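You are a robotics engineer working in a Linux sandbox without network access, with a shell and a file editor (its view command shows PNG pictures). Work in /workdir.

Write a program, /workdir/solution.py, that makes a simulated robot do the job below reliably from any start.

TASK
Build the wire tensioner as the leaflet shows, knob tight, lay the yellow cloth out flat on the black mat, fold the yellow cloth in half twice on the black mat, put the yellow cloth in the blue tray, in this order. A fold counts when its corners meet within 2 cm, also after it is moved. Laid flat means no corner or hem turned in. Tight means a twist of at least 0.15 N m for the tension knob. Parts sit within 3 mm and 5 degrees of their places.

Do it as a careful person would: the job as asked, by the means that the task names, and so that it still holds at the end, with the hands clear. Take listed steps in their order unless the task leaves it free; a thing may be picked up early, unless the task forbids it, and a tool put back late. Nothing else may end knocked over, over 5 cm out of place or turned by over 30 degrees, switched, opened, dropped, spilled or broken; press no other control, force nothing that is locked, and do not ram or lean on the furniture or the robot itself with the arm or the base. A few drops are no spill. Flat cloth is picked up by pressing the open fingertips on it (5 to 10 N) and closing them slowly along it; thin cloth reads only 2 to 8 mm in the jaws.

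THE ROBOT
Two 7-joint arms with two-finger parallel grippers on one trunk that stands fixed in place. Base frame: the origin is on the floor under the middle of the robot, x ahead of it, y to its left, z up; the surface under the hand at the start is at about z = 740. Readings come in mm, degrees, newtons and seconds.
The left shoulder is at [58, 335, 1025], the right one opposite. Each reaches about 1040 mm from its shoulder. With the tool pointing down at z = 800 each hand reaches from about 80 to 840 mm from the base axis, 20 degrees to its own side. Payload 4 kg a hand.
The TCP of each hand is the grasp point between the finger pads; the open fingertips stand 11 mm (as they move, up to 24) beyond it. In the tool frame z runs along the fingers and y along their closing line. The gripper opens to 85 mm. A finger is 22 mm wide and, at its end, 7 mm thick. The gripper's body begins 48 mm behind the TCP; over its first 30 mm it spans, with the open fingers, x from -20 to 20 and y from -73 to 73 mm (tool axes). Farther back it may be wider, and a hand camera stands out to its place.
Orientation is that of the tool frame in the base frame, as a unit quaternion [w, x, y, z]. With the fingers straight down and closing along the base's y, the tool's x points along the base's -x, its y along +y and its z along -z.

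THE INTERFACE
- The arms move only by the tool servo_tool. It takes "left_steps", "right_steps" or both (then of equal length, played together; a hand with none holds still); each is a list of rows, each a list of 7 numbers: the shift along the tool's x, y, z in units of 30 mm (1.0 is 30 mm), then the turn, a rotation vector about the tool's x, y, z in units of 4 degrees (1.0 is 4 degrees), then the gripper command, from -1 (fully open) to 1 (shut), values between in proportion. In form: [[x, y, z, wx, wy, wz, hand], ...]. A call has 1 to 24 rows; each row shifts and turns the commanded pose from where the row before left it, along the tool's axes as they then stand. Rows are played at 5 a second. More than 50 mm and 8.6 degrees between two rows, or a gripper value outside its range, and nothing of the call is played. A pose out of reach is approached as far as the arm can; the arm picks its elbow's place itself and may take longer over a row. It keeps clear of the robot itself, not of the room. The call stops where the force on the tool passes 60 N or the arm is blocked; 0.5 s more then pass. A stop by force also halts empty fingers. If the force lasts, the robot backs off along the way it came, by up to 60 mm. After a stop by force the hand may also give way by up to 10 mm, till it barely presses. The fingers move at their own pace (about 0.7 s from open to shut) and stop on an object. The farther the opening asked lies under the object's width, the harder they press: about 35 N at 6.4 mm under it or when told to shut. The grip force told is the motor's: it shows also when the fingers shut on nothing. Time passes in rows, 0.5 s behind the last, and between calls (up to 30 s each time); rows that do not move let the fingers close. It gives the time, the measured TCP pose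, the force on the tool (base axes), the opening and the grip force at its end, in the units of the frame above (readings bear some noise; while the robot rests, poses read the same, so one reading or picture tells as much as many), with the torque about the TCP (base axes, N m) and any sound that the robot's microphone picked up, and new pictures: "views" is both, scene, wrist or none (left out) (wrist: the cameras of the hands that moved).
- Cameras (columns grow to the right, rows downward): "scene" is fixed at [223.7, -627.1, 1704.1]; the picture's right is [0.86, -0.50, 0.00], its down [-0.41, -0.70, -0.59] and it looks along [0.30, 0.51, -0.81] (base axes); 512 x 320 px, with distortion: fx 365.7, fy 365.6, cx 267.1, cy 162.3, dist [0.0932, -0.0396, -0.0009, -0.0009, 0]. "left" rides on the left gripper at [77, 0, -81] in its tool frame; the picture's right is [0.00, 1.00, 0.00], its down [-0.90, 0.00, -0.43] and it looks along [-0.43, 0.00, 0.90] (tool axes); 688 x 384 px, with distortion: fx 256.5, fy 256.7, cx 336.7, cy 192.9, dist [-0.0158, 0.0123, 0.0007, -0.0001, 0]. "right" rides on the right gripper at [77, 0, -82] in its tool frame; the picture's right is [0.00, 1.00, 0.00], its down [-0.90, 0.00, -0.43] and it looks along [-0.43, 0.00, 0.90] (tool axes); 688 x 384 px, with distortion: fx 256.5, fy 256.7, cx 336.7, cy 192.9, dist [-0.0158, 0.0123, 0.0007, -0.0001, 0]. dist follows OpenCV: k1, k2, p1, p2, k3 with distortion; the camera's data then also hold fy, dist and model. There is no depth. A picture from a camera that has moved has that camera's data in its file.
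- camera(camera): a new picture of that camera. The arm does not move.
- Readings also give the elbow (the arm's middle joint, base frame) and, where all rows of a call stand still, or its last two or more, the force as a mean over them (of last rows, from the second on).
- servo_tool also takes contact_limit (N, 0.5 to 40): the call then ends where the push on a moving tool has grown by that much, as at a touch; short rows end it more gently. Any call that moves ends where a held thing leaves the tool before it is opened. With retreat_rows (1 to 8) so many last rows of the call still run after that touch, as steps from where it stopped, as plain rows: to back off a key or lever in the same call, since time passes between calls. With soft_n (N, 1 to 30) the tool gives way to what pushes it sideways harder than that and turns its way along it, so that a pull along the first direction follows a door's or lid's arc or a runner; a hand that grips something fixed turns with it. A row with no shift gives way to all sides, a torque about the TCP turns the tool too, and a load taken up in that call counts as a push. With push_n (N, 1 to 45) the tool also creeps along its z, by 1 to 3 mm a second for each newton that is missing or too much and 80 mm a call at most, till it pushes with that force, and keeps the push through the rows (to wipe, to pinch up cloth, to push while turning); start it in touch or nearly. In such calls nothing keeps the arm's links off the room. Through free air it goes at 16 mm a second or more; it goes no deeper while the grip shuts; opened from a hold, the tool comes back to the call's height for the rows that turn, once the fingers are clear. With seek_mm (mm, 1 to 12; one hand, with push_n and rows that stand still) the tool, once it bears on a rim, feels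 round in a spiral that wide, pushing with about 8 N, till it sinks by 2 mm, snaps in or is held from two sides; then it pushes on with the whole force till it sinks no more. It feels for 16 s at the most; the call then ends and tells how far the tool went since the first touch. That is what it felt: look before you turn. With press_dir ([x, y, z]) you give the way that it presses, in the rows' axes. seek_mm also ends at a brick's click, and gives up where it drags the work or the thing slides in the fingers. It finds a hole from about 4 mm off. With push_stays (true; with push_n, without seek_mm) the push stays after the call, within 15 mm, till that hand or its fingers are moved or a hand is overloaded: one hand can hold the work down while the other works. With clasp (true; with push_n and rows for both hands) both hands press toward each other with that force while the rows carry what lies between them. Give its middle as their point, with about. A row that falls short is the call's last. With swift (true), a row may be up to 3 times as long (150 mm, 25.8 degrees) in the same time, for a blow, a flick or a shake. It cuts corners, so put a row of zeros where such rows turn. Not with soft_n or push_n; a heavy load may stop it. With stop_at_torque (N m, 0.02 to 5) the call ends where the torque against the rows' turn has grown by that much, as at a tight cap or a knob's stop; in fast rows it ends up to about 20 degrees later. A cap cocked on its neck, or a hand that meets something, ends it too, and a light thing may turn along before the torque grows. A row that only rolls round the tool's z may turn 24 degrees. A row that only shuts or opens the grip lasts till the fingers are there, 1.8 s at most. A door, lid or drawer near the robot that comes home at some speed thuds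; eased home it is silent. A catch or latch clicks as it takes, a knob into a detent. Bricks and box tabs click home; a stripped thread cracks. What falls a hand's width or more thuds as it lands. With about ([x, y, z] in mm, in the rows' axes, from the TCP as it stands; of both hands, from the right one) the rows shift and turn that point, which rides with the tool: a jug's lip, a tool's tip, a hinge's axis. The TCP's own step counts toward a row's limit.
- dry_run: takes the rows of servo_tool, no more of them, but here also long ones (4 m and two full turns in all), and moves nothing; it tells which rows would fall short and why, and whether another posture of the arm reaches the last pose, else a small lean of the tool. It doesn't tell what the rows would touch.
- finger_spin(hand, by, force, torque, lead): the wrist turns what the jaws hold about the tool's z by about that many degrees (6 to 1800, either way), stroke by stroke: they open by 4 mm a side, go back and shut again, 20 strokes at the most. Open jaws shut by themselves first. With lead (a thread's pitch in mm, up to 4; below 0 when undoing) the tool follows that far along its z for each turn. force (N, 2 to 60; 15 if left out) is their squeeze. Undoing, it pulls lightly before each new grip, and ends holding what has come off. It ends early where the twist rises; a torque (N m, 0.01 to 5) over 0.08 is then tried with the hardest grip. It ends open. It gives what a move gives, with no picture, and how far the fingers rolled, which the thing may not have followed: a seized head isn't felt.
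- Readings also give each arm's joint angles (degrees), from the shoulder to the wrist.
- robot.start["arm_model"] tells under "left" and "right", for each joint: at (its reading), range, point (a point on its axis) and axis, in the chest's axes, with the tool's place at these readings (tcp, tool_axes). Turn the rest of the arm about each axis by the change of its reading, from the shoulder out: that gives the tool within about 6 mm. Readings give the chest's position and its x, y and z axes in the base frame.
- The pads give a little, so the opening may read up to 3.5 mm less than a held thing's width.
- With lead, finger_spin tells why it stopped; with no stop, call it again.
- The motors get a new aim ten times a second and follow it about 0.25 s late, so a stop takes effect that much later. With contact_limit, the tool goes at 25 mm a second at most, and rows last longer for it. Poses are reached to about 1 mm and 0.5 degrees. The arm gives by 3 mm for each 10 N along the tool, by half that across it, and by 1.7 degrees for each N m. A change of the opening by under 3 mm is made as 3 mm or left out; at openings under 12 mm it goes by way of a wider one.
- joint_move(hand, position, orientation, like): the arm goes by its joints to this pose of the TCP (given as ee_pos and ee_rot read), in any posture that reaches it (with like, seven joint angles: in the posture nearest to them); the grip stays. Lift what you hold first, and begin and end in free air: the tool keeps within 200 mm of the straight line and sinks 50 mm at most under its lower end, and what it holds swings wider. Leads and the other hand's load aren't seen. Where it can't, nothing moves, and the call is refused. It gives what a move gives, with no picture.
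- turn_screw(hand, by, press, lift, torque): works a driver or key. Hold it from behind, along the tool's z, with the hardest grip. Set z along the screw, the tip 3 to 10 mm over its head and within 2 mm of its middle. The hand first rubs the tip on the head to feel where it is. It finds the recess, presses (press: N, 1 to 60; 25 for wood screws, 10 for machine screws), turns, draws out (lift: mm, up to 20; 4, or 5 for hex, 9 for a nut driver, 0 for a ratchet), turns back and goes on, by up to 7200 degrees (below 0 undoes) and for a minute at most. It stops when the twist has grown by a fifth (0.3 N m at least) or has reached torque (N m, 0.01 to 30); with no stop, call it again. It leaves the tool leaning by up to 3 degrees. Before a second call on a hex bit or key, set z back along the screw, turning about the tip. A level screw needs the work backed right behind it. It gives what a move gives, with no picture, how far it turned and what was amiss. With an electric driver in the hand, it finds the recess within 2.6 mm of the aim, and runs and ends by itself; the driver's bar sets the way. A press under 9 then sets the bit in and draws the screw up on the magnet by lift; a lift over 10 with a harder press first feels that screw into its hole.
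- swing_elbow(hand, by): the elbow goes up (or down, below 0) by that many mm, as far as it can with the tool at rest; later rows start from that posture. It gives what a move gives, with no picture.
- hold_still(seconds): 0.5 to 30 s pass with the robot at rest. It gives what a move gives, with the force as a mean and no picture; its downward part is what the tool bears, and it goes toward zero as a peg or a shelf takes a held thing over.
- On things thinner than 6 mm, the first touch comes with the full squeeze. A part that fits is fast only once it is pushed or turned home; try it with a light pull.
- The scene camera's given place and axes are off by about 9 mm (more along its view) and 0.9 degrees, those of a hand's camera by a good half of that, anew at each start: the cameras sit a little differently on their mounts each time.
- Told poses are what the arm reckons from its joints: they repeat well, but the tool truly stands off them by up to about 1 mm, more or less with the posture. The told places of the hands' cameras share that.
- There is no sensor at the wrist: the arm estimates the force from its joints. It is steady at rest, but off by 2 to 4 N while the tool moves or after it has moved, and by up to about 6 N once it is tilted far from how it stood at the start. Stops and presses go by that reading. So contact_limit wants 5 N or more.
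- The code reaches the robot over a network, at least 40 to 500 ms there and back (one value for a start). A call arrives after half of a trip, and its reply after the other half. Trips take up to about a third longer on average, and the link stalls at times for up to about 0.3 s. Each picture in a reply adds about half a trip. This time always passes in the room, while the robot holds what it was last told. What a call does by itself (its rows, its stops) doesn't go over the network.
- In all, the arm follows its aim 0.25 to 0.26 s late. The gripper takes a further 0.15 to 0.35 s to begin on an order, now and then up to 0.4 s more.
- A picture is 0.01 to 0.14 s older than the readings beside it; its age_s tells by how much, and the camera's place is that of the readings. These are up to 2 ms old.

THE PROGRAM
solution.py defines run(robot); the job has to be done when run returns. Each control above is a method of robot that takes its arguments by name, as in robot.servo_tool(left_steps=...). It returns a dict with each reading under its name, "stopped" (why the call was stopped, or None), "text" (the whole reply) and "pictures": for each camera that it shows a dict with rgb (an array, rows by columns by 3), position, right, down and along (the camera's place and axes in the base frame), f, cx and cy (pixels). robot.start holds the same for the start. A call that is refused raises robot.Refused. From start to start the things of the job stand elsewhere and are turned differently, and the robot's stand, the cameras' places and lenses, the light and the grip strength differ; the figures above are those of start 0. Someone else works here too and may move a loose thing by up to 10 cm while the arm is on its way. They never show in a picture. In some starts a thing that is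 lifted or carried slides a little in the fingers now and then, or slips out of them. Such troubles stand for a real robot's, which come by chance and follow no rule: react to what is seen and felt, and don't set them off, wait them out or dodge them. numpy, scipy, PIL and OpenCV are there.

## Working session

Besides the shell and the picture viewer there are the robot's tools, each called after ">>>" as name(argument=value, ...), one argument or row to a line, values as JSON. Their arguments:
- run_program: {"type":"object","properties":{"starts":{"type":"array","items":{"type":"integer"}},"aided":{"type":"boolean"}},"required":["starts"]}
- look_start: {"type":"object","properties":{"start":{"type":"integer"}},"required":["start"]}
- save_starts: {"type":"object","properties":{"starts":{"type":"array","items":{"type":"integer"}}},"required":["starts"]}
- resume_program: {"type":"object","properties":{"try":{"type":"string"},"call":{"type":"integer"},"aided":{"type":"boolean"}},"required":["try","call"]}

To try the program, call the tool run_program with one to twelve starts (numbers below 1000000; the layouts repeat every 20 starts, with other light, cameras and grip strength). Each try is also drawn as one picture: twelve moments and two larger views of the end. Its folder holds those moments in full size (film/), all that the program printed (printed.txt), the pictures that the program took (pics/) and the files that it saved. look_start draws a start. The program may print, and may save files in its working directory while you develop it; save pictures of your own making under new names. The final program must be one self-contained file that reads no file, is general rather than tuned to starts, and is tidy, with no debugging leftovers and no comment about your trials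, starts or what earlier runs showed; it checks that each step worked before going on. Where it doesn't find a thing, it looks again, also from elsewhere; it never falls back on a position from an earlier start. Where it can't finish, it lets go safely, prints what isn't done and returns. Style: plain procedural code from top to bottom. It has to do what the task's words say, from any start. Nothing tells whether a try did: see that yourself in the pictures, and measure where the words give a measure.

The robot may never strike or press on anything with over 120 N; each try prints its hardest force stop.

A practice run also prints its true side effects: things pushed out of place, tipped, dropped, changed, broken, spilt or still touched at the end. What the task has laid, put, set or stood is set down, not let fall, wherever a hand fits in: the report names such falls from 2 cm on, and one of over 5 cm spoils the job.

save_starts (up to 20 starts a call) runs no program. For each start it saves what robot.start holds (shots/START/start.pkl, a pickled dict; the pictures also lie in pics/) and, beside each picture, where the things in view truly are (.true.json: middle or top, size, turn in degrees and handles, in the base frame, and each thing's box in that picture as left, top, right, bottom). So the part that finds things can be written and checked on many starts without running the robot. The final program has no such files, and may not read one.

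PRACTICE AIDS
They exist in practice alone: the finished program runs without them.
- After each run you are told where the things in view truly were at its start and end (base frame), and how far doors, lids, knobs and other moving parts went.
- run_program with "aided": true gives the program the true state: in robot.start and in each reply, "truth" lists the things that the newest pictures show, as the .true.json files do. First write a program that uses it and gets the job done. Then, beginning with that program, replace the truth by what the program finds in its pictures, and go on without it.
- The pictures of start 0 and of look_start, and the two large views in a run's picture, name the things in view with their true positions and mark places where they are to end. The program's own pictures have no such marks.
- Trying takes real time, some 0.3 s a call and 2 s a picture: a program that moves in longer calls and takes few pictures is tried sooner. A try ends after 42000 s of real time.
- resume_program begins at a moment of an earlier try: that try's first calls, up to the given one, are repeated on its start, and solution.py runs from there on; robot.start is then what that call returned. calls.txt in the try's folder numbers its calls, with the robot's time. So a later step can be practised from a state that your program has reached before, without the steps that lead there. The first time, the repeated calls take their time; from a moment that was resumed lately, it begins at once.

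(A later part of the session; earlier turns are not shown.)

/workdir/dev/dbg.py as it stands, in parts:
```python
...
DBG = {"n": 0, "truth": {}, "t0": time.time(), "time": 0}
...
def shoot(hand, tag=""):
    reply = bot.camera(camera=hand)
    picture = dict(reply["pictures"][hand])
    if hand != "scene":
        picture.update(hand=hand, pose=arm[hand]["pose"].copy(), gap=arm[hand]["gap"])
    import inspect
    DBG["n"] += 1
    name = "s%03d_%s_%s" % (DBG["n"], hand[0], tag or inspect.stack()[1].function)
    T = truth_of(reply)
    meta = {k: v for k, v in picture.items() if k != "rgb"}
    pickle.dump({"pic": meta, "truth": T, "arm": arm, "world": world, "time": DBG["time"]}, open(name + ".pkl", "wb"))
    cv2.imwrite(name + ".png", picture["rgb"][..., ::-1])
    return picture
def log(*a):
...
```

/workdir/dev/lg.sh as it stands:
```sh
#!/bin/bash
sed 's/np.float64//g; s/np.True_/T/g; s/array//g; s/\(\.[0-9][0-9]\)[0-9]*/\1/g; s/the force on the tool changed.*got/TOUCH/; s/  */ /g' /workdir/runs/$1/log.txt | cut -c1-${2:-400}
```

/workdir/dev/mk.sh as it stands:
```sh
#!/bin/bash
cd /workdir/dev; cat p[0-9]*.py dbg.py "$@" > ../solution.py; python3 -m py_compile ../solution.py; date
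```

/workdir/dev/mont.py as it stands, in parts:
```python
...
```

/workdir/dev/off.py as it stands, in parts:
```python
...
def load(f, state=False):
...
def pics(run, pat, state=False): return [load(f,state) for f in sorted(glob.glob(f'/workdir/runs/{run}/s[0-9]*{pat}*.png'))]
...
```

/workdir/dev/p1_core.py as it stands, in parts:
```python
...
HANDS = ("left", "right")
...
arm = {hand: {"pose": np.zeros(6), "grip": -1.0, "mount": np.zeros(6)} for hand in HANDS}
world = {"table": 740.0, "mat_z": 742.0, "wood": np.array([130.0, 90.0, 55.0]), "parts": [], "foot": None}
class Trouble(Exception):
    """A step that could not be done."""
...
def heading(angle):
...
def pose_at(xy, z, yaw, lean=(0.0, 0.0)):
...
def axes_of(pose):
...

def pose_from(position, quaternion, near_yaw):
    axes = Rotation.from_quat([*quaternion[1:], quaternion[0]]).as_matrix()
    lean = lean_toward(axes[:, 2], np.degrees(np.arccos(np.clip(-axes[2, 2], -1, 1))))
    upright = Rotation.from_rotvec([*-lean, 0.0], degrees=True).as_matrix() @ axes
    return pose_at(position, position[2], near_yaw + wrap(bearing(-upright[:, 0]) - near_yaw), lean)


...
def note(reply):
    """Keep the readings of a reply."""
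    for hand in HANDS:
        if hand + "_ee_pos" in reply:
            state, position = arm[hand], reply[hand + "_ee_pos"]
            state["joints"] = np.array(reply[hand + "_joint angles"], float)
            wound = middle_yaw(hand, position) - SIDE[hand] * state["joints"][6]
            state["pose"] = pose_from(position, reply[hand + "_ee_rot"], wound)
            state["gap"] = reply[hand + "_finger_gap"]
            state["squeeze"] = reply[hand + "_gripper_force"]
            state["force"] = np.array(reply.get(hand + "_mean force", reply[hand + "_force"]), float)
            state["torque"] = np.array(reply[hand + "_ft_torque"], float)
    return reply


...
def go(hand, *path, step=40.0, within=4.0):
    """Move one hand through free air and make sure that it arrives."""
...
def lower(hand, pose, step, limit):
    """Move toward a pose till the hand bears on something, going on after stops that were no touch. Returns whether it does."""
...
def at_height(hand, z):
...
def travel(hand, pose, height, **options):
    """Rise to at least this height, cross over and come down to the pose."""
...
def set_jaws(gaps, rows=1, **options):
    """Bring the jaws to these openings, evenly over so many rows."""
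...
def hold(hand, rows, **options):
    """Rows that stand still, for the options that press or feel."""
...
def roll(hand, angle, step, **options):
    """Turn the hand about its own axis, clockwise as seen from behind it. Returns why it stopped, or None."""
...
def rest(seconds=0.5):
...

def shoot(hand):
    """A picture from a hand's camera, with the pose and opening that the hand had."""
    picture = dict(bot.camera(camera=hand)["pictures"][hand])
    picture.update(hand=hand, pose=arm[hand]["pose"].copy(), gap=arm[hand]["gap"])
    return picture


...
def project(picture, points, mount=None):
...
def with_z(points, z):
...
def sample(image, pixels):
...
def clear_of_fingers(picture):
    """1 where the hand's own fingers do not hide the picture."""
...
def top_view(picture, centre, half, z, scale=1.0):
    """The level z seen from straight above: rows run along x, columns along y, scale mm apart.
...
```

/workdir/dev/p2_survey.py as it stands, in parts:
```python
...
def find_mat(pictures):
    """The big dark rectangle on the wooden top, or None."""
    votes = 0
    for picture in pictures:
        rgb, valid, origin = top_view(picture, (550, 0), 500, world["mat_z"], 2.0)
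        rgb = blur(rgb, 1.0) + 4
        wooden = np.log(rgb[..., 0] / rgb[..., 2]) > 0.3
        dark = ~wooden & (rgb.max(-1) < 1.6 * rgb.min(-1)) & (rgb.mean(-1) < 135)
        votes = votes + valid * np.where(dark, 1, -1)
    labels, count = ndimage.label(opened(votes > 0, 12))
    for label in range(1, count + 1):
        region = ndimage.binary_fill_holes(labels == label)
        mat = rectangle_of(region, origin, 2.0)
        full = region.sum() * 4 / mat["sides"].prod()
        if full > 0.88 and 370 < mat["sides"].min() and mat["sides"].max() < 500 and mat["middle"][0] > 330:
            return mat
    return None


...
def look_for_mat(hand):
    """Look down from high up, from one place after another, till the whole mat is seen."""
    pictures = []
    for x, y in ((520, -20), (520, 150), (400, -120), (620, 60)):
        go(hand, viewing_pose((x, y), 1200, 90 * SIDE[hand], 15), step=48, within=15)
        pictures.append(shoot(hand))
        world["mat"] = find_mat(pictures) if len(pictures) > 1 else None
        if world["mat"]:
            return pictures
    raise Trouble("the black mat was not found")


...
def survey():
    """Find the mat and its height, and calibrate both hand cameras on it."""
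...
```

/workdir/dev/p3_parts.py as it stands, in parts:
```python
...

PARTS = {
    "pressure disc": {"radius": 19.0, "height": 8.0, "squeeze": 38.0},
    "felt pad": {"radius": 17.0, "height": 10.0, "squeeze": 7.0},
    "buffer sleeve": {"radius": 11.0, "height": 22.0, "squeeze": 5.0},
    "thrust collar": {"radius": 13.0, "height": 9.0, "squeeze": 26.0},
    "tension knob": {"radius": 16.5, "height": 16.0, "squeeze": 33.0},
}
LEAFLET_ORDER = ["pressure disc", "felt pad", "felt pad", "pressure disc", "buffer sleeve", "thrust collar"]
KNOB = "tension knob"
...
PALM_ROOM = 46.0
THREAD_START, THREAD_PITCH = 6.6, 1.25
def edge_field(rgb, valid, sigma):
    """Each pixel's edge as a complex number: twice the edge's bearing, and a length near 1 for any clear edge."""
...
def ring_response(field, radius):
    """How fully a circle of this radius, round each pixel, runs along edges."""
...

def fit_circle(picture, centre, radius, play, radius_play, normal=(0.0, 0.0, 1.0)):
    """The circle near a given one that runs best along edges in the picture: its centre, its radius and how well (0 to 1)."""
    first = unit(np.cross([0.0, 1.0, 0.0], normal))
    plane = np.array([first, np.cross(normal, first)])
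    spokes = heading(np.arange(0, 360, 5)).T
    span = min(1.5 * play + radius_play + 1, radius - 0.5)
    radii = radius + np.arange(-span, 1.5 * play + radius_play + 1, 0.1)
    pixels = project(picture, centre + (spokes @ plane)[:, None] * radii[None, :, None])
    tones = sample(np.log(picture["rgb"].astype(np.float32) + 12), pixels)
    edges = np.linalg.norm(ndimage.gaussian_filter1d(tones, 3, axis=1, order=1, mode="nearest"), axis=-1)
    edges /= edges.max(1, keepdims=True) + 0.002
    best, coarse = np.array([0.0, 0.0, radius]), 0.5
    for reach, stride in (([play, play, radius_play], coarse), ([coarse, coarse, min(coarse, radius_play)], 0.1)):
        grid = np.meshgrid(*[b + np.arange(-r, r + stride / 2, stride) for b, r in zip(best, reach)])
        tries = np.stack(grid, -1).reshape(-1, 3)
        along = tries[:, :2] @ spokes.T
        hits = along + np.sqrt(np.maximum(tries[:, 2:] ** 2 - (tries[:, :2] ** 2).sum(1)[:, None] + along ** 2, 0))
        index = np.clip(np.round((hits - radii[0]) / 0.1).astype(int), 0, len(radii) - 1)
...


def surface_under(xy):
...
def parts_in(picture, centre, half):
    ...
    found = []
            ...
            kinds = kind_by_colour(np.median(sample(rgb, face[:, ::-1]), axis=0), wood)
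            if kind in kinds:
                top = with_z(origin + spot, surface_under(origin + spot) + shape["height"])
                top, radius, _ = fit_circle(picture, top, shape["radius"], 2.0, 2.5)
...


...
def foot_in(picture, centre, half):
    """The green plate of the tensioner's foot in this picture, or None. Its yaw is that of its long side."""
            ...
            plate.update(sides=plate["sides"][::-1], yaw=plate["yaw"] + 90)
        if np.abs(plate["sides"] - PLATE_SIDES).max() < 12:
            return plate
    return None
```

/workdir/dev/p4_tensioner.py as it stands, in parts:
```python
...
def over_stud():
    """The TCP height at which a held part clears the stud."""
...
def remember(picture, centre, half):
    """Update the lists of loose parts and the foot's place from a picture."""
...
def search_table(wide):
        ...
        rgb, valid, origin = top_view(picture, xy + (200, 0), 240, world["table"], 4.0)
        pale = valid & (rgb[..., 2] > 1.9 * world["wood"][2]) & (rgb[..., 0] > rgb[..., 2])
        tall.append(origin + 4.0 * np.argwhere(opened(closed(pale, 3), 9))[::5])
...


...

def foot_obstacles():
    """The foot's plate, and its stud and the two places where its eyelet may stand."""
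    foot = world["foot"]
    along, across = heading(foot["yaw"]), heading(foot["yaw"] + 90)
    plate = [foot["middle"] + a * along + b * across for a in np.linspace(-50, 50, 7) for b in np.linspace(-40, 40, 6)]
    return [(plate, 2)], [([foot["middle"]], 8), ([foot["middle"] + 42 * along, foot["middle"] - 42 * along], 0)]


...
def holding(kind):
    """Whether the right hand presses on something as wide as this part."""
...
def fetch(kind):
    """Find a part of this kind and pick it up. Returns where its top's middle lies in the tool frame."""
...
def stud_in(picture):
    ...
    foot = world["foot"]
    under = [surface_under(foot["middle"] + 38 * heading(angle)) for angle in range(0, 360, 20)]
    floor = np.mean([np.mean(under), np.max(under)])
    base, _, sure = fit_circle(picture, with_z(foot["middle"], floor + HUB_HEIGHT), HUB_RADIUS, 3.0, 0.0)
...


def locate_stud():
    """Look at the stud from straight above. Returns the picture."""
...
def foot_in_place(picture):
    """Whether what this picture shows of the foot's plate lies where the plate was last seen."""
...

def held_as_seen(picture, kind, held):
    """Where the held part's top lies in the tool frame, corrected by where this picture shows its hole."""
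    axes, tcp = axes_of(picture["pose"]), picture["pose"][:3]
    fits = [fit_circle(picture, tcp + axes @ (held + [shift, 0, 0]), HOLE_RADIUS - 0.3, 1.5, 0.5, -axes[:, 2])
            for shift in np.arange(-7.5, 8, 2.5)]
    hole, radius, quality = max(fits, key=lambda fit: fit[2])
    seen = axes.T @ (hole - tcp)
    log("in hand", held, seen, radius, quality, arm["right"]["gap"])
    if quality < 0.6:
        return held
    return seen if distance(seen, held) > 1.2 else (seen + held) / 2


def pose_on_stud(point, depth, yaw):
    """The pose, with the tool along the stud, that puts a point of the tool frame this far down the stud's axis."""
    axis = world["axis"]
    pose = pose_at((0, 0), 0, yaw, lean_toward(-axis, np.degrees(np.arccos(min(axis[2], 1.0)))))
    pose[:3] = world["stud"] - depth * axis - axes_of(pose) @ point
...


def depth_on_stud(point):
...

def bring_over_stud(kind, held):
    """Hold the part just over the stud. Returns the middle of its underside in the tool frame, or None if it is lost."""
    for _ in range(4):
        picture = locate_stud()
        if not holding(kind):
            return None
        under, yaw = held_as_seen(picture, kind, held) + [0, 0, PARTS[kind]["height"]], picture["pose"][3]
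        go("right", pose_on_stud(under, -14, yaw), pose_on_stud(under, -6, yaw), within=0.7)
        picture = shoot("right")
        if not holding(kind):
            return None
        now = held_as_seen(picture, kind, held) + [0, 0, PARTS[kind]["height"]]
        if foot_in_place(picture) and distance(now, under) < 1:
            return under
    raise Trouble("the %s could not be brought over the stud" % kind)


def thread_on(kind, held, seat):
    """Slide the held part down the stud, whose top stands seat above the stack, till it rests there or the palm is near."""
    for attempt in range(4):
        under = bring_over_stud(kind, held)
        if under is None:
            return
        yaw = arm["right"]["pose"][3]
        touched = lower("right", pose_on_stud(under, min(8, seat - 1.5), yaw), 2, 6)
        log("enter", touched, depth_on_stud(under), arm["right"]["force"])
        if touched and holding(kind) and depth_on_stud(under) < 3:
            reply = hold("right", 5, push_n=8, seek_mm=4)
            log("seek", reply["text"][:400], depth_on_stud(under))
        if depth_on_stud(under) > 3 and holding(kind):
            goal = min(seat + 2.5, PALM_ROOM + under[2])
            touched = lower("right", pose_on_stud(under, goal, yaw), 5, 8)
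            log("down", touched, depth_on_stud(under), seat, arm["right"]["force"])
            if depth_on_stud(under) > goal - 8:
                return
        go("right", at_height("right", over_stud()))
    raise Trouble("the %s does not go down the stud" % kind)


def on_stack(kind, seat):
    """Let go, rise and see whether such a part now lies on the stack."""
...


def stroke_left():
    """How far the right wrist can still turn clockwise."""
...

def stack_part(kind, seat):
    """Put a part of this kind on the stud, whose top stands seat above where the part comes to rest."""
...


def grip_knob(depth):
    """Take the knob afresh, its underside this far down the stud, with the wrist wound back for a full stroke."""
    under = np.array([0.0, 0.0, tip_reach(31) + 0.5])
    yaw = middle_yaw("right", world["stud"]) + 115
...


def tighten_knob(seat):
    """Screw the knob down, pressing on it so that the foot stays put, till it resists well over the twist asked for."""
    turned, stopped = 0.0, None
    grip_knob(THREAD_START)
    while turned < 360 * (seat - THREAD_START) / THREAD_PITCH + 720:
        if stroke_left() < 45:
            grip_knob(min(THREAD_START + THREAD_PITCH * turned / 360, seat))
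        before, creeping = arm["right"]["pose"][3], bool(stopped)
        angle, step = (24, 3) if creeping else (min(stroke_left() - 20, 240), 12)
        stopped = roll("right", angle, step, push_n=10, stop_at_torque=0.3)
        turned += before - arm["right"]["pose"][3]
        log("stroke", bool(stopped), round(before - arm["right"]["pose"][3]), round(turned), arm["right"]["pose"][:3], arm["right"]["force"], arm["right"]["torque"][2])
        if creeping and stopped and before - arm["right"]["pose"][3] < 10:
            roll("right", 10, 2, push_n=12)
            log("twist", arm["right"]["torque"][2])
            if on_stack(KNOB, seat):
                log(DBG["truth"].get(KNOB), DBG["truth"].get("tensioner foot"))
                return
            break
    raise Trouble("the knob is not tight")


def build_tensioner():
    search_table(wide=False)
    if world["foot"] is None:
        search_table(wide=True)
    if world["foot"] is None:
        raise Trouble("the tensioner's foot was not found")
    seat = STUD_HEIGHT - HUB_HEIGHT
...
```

View /workdir/tmp/m.png

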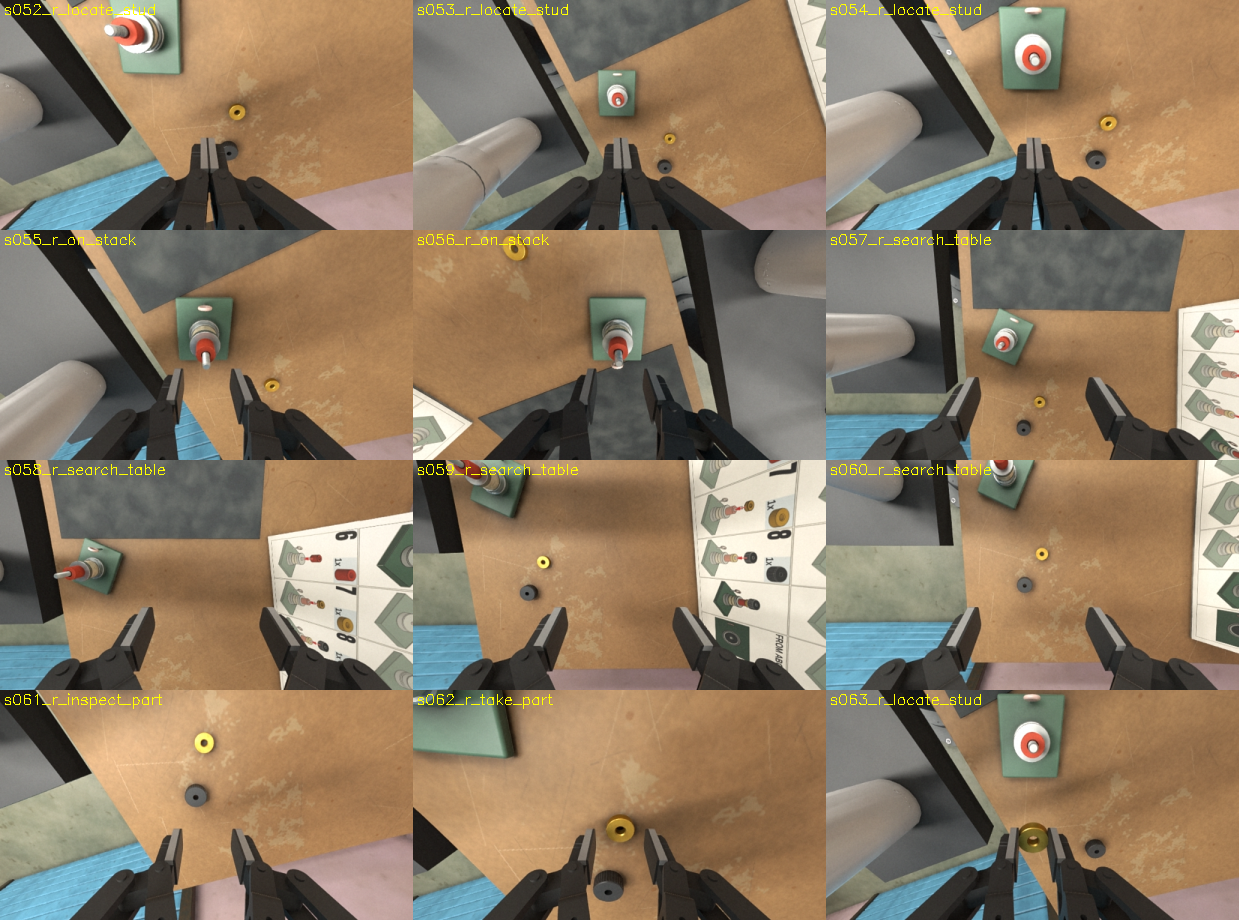

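```bash
cd /workdir/dev; python3 - <<'E'
def rep(f,*pairs):
    s=open(f).read()
    for a,b in zip(pairs[::2],pairs[1::2]):
        assert s.count(a)==1,(f,a,s.count(a))
        s=s.replace(a,b)
    open(f,'w').write(s)
import inspect
open('/workdir/dev/rep.py','w').write(inspect.getsource(rep) if False else '''def rep(f,*pairs):
    s=open(f).read()
    for a,b in zip(pairs[::2],pairs[1::2]):
        assert s.count(a)==1,(f,a,s.count(a))
        s=s.replace(a,b)
    open(f,'w').write(s)
def between(f,a,b,new):
    s=open(f).read(); i=s.index(a); j=s.index(b,i) if b else len(s)
    open(f,'w').write(s[:i]+new+s[j:])
''')
from rep import *
rep('p2_survey.py','''        dark = ~wooden & (rgb.max(-1) < 1.6 * rgb.min(-1)) & (rgb.mean(-1) < 135)
''','''        greenish = np.log(rgb[..., 1] ** 2 / (rgb[..., 0] * rgb[..., 2])) > 0.3
        dark = ~wooden & ~greenish & (rgb.max(-1) < 1.6 * rgb.min(-1)) & (rgb.mean(-1) < 135)
''')
between('p3_parts.py','PARTS = {','LEAFLET_ORDER','''PARTS = {
    "pressure disc": {"radius": 19.0, "height": 8.0, "hole": 4.5, "squeeze": 38.0},
    "felt pad": {"radius": 17.0, "height": 10.0, "hole": 4.2, "squeeze": 7.0},
    "buffer sleeve": {"radius": 11.0, "height": 22.0, "hole": 4.3, "squeeze": 5.0},
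    "thrust collar": {"radius": 13.0, "height": 9.0, "hole": 4.5, "squeeze": 26.0},
    "tension knob": {"radius": 16.5, "height": 16.0, "hole": 3.8, "squeeze": 33.0},
}
''')
rep('p3_parts.py','''def fit_circle(''','''def is_paper(rgb):
    return rgb[..., 2] > 1.9 * world["wood"][2]


def printed(picture, xy, radius):
    """Whether what is seen at this place is a drawing on the leaflet: it has paper round it."""
    ring = project(picture, with_z(xy[:2] + radius * heading(np.arange(0, 360, 5)).T, world["table"]))
    valid = sample(clear_of_fingers(picture), ring) > 0.99
    return (is_paper(sample(picture["rgb"], ring)) & valid).sum() > 0.45 * valid.sum()


def fit_circle(''','''            if kind in kinds:
''','''            if kind in kinds and not printed(picture, origin + spot, 42):
''','''.max() < 12:
''','''.max() < 12 and not printed(picture, plate["middle"], 75):
''')
rep('p4_tensioner.py','''valid & (rgb[..., 2] > 1.9 * world["wood"][2]) & (rgb''','''valid & is_paper(rgb) & (rgb''',
'''    under = [surface_under(foot["middle"] + 38 * heading(angle)) for angle in range(0, 360, 20)]
''','''    under = [surface_under(point) for point in plate_points()]
''','''def foot_obstacles():
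    """The foot's plate, and its stud and the two places where its eyelet may stand."""
    foot = world["foot"]
    along, across = heading(foot["yaw"]), heading(foot["yaw"] + 90)
    plate = [foot["middle"] + a * along + b * across for a in np.linspace(-50, 50, 7) for b in np.linspace(-40, 40, 6)]
    return [(plate, 2)], [([foot["middle"]], 8), ([foot["middle"] + 42 * along, foot["middle"] - 42 * along], 0)]
''','''def plate_points():
    foot = world["foot"]
    along, across = heading(foot["yaw"]), heading(foot["yaw"] + 90)
    return [foot["middle"] + a * along + b * across for a in np.linspace(-50, 50, 7) for b in np.linspace(-40, 40, 6)]


def foot_obstacles():
    """The foot's plate, and its stud and the two places where its eyelet may stand."""
    middle, along = world["foot"]["middle"], heading(world["foot"]["yaw"])
    return [(plate_points(), 2)], [([middle], 8), ([middle + 42 * along, middle - 42 * along], 0)]
''')
between('p4_tensioner.py','def held_as_seen','def pose_on_stud','''def held_as_seen(picture, kind, held):
    """Where the held part's underside lies in the tool frame, by where this picture shows its rim and its hole."""
    shape, axes, tcp = PARTS[kind], axes_of(picture["pose"]), picture["pose"][:3]
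    bevel = tcp + axes @ (held + [0, 0, 0.9])
    rgb, valid, origin = top_view(picture, bevel, 30, bevel[2], 0.5)
    field = edge_field(rgb, np.ones_like(valid), 1.2)
    field /= np.abs(field) + 0.3
    score = ring_response(field, 2 * shape["radius"]) + ring_response(field, 2 * shape["hole"])
    shifts = (with_z(origin + 0.5 * np.moveaxis(np.indices(score.shape), 0, -1), bevel[2]) - bevel) @ axes
    score *= (np.abs(shifts[..., 0]) < 9) & (np.abs(shifts[..., 1]) < 2.5)
    shift = shifts[np.unravel_index(score.argmax(), score.shape)] * [1, 1, 0]
    log("in hand", held, shift, score.max(), arm["right"]["gap"])
    trust = 0.0 if score.max() < 0.7 else 0.5 if np.linalg.norm(shift) < 2 else 1.0
    return held + trust * shift + [0, 0, shape["height"]]


''')
between('p4_tensioner.py','def bring_over_stud','def on_stack','''def bring_over_stud(kind, held):
    """Hold the part just over the stud. Returns the middle of its underside in the tool frame, or None if it is lost."""
    for _ in range(4):
        picture = locate_stud() if holding(kind) else None
        if not holding(kind):
            return None
        under, yaw = held_as_seen(picture, kind, held), picture["pose"][3]
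        go("right", pose_on_stud(under, -14, yaw), pose_on_stud(under, -6, yaw), within=0.7)
        picture = shoot("right")
        if holding(kind) and foot_in_place(picture):
            under = (under + held_as_seen(picture, kind, held)) / 2
            go("right", pose_on_stud(under, -4, yaw), within=0.6)
            return under
    raise Trouble("the %s could not be brought over the stud" % kind)


def thread_on(kind, held, seat):
    """Slide the held part down the stud, whose top stands seat above the stack, till it rests there or the palm is near."""
    for _ in range(4):
        under = bring_over_stud(kind, held)
        if under is None:
            return
        yaw = arm["right"]["pose"][3]
        touched = lower("right", pose_on_stud(under, min(8, seat - 1.5), yaw), 2, 6)
        log("enter", touched, depth_on_stud(under), arm["right"]["force"])
        if touched and holding(kind) and depth_on_stud(under) < 3:
            before = arm["right"]["pose"].copy()
            hold("right", 5, push_n=8, seek_mm=4)
            log("seek", depth_on_stud(under), axes_of(before).T @ (arm["right"]["pose"] - before)[:3])
            under[:2] = (axes_of(arm["right"]["pose"]).T @ (world["stud"] - arm["right"]["pose"][:3]))[:2]
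        if depth_on_stud(under) > 3 and holding(kind):
            goal = min(seat + 1.5, PALM_ROOM + under[2])
            touched = lower("right", pose_on_stud(under, goal, yaw), 5, 14)
            log("down", touched, depth_on_stud(under), seat, arm["right"]["force"])
            if depth_on_stud(under) > goal - 8 or not holding(kind):
                return
        go("right", at_height("right", over_stud()))
    raise Trouble("the %s does not go down the stud" % kind)


''')
between('p4_tensioner.py','def stack_part','def grip_knob','''def turn_knob(angle, step, **options):
    """Turn the held knob, pressing on it so that the foot stays put. Returns whether it met a twist, and how far it went."""
    before = arm["right"]["pose"][3]
    stopped = roll("right", angle, step, push_n=10, **options)
    world["knob turned"] += before - arm["right"]["pose"][3]
    log("stroke", bool(stopped), round(before - arm["right"]["pose"][3]), round(world["knob turned"]), arm["right"]["pose"][:3], arm["right"]["force"], arm["right"]["torque"][2])
    return bool(stopped), before - arm["right"]["pose"][3]


def stack_part(kind, seat):
    """Put a part of this kind on the stud, whose top stands seat above where the part comes to rest."""
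    for _ in range(5):
        thread_on(kind, fetch(kind), seat)
        world["knob turned"] = 0.0
        if kind == KNOB and holding(kind):
            turn_knob(np.clip(stroke_left(), 24, 240), 12, stop_at_torque=0.45)
        if on_stack(kind, seat):
            return
    raise Trouble("the %s is not on the stud" % kind)


''')
rep('p4_tensioner.py','''def grip_knob(depth):
    """Take the knob afresh, its underside this far down the stud, with the wrist wound back for a full stroke."""
''','''def grip_knob(seat):
    """Take the knob afresh where it now stands on the stud, with the wrist wound back for a full stroke."""
    depth = min(THREAD_START + THREAD_PITCH * world["knob turned"] / 360, seat)
''')
between('p4_tensioner.py','def tighten_knob','def build_tensioner','''def tighten_knob(seat):
    """Screw the knob down till the wrist feels it resist with well over the twist asked for."""
    full_travel = 360 * (seat - THREAD_START) / THREAD_PITCH
    grip_knob(seat)
    met = False
    for _ in range(60):
        near_seat = world["knob turned"] > full_travel - 360
        if world["knob turned"] > full_travel + 720:
            break
        if stroke_left() < 55:
            grip_knob(seat)
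        if not (met and near_seat):
            met = turn_knob(min(stroke_left() - 25, 240), 12, stop_at_torque=0.3 if near_seat else 0.45)[0]
            continue
        met, went = turn_knob(24, 3, stop_at_torque=0.3)
        if met and went < 12:
            turn_knob(18, 2)
            loaded = arm["right"]["torque"][2]
            set_jaws({"right": 2 * PARTS[KNOB]["radius"] + 14})
            log("twist", loaded - arm["right"]["torque"][2])
            if loaded - arm["right"]["torque"][2] > 0.25 and on_stack(KNOB, seat):
                log(DBG["truth"].get(KNOB), DBG["truth"].get("tensioner foot"))
                return
            grip_knob(seat)
    raise Trouble("the knob is not tight")


''')
rep('p1_core.py','''    picture = dict(bot.camera(camera=hand)["pictures"][hand])
    picture.update(hand=hand, pose=arm[hand]["pose"].copy(), gap=arm[hand]["gap"])
    return picture
''','''    picture = dict(bot.camera(camera=hand)["pictures"][hand], hand=hand, gap=arm[hand]["gap"])
    offset, turn = arm[hand]["camera"]
    axes = np.column_stack([picture["right"], picture["down"], picture["along"]]) @ turn.T
    picture["pose"] = pose_from(picture["position"] - axes @ offset, axes, arm[hand]["pose"][3])
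    return picture


def note_cameras(reply):
    """Keep where each camera is meant to sit in its tool's frame."""
    for hand in HANDS:
        picture, pose = reply["pictures"][hand], arm[hand]["pose"]
        seen_axes = np.column_stack([picture["right"], picture["down"], picture["along"]])
        arm[hand]["camera"] = (axes_of(pose).T @ (picture["position"] - pose[:3]), axes_of(pose).T @ seen_axes)
''','''def pose_from(position, quaternion, near_yaw):
    axes = Rotation.from_quat([*quaternion[1:], quaternion[0]]).as_matrix()
''','''def pose_from(position, axes, near_yaw):
''','''            state["pose"] = pose_from(position, reply[hand + "_ee_rot"], wound)
''','''            w, x, y, z = reply[hand + "_ee_rot"]
            state["pose"] = pose_from(position, Rotation.from_quat([x, y, z, w]).as_matrix(), wound)
''')
between('dbg.py','def shoot','    import inspect','''_shoot = shoot
class _Tap:
    def __init__(s, r): s.r = r; s.Refused = r.Refused; s.start = r.start
    def __getattr__(s, k): return getattr(s.r, k)
    def camera(s, camera):
        DBG["cam"] = s.r.camera(camera=camera); return DBG["cam"]
def begin(robot):
    global bot
    bot = _Tap(robot); note(robot.start)
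    if "left" in robot.start.get("pictures", {}) and "right" in robot.start["pictures"]: note_cameras(robot.start)
def shoot(hand, tag=""):
    picture = _shoot(hand); reply = DBG["cam"]
''')
E
cat > e9.py <<'E'
def run(robot):
    begin(robot)
    try:
        survey()
        build_tensioner()
        log('DONE')
        travel('right',pose_at(world['stud'],over_stud(),-90),over_stud())
        grip_knob(13)
        for k in range(6):
            turn_knob(15,2); shoot('right'); log('forced',DBG['truth']['tension knob'][0]['yaw'],DBG['truth']['tensioner foot'][0]['yaw'],arm['right']['squeeze'])
        on_stack(KNOB,13)
    except Trouble as t:
        log('TROUBLE',t); print(t)
E
./mk.sh e9.py
cat > /tmp/t3.py <<'E'
exec(open('/workdir/dev/off.py').read())
for s in (0,1,2,3,4,6,7,8,9,10,11,12):
    run='014_start%d'%s
    P=pics(run,'search_table',True)[:4]; 
    m=find_mat(pics(run,'look_for_mat')); T=[p['truth'] for p in pics(run,'look_for_mat')][0]
    print(s,m['middle']-T['black mat'][0]['top'][:2],m['sides'],round(m['yaw'],1),end=' | ')
    world['parts']=[];world['foot']=None
    for p,spot in zip(P,[(-90, -250), (90, -250), (90, -430), (-90, -430)]):
        xy=world['mat']['middle']+spot; f=foot_in(p,xy+(0,-60),300); remember(p,xy+(0,-60),300); print(f and f['middle'].round(),end=' ')
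    print(len(world['parts']))
E
python3 /tmp/t3.py
```

```text
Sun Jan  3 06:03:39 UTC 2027
0 [ 0. -1.] [420. 444.] 0.0 | [ 398. -180.] [ 400. -180.] None None 7
1 [ 1. -0.] [418. 438.] 0.0 | [ 403. -234.] [ 405. -233.] [ 406. -238.] None 7
2 [-0. -0.] [416. 438.] 0.0 | None None [ 728. -353.] [ 722. -353.] 7
3 [1. 1.] [422. 440.] 0.0 | [ 491. -409.] None [ 493. -413.] [ 491. -413.] 8
4 [-1.  1.] [422. 444.] 0.0 | [ 449. -148.] [ 450. -147.] None None 8
6 [-0.  1.] [420. 440.] 0.0 | [ 398. -208.] [ 400. -207.] [ 401. -210.] [ 398. -210.] 8
7 [-1.  0.] [422. 442.] 0.0 | [ 486. -234.] [ 490. -232.] None [ 486. -235.] 7
8 [-0. -0.] [420. 442.] 0.0 | [ 299. -270.] [ 301. -270.] [ 301. -272.] [ 299. -272.] 8
9 [ 0. 10.] [420. 422.] 0.0 | [ 307. -326.] [ 308. -325.] [ 307. -333.] None 7
10 [-0.  1.] [420. 440.] 0.0 | [ 466. -146.] [ 467. -146.] None None 8
11 [1. 1.] [418. 436.] 0.0 | [ 377. -182.] [ 377. -182.] None None 7
12 [-0. -2.] [424. 450.] 0.0 | [ 412. -222.] [ 413. -223.] None None 8
```

```bash
cd /workdir/dev; sed -i 's/for x, y in ((520, -20), (520, 150), (400, -120), (620, 60)):/for x, y in ((520, -90), (520, 130), (400, -160), (620, 60)):/' p2_survey.py
cat > /tmp/t3.py <<'E'
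exec(open('/workdir/dev/off.py').read())
for s in (3,4,6,8,10,12):
    run='014_start%d'%s
    P=pics(run,'search_table')[:4]; load(P[0]['file']+'.png',True)
    world['parts']=[];world['foot']=None
    for p,spot in zip(P,[(-90, -250), (90, -250), (90, -430), (-90, -430)]):
        xy=world['mat']['middle']+spot; remember(p,xy+(0,-60),300)
    print(s,[(p['kind'][:6],p['top'][:2].round().tolist(),round(p['score'],2)) for p in world['parts']][-3:])
E
python3 /tmp/t3.py | sed 's/np.float64//g'; ./mk.sh e9.py
```

```text
3 [('thrust', [652.0, -477.0], (0.86)), ('tensio', [748.0, -205.0], (0.86)), ('tensio', [867.0, -451.0], (0.33))]
4 [('buffer', [502.0, -319.0], (0.88)), ('tensio', [618.0, -211.0], (0.85)), ('tensio', [780.0, -435.0], (0.57))]
6 [('buffer', [621.0, -183.0], (0.88)), ('tensio', [392.0, -325.0], (0.78)), ('tensio', [886.0, -370.0], (0.57))]
8 [('buffer', [492.0, -266.0], (0.88)), ('tensio', [492.0, -189.0], (0.66)), ('tensio', [736.0, -439.0], (0.3))]
10 [('thrust', [747.0, -393.0], (0.86)), ('tensio', [673.0, -168.0], (0.84)), ('tensio', [905.0, -490.0], (0.73))]
12 [('buffer', [562.0, -366.0], (0.88)), ('tensio', [513.0, -309.0], (0.82)), ('tensio', [836.0, -530.0], (0.3))]
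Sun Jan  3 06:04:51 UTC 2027
```

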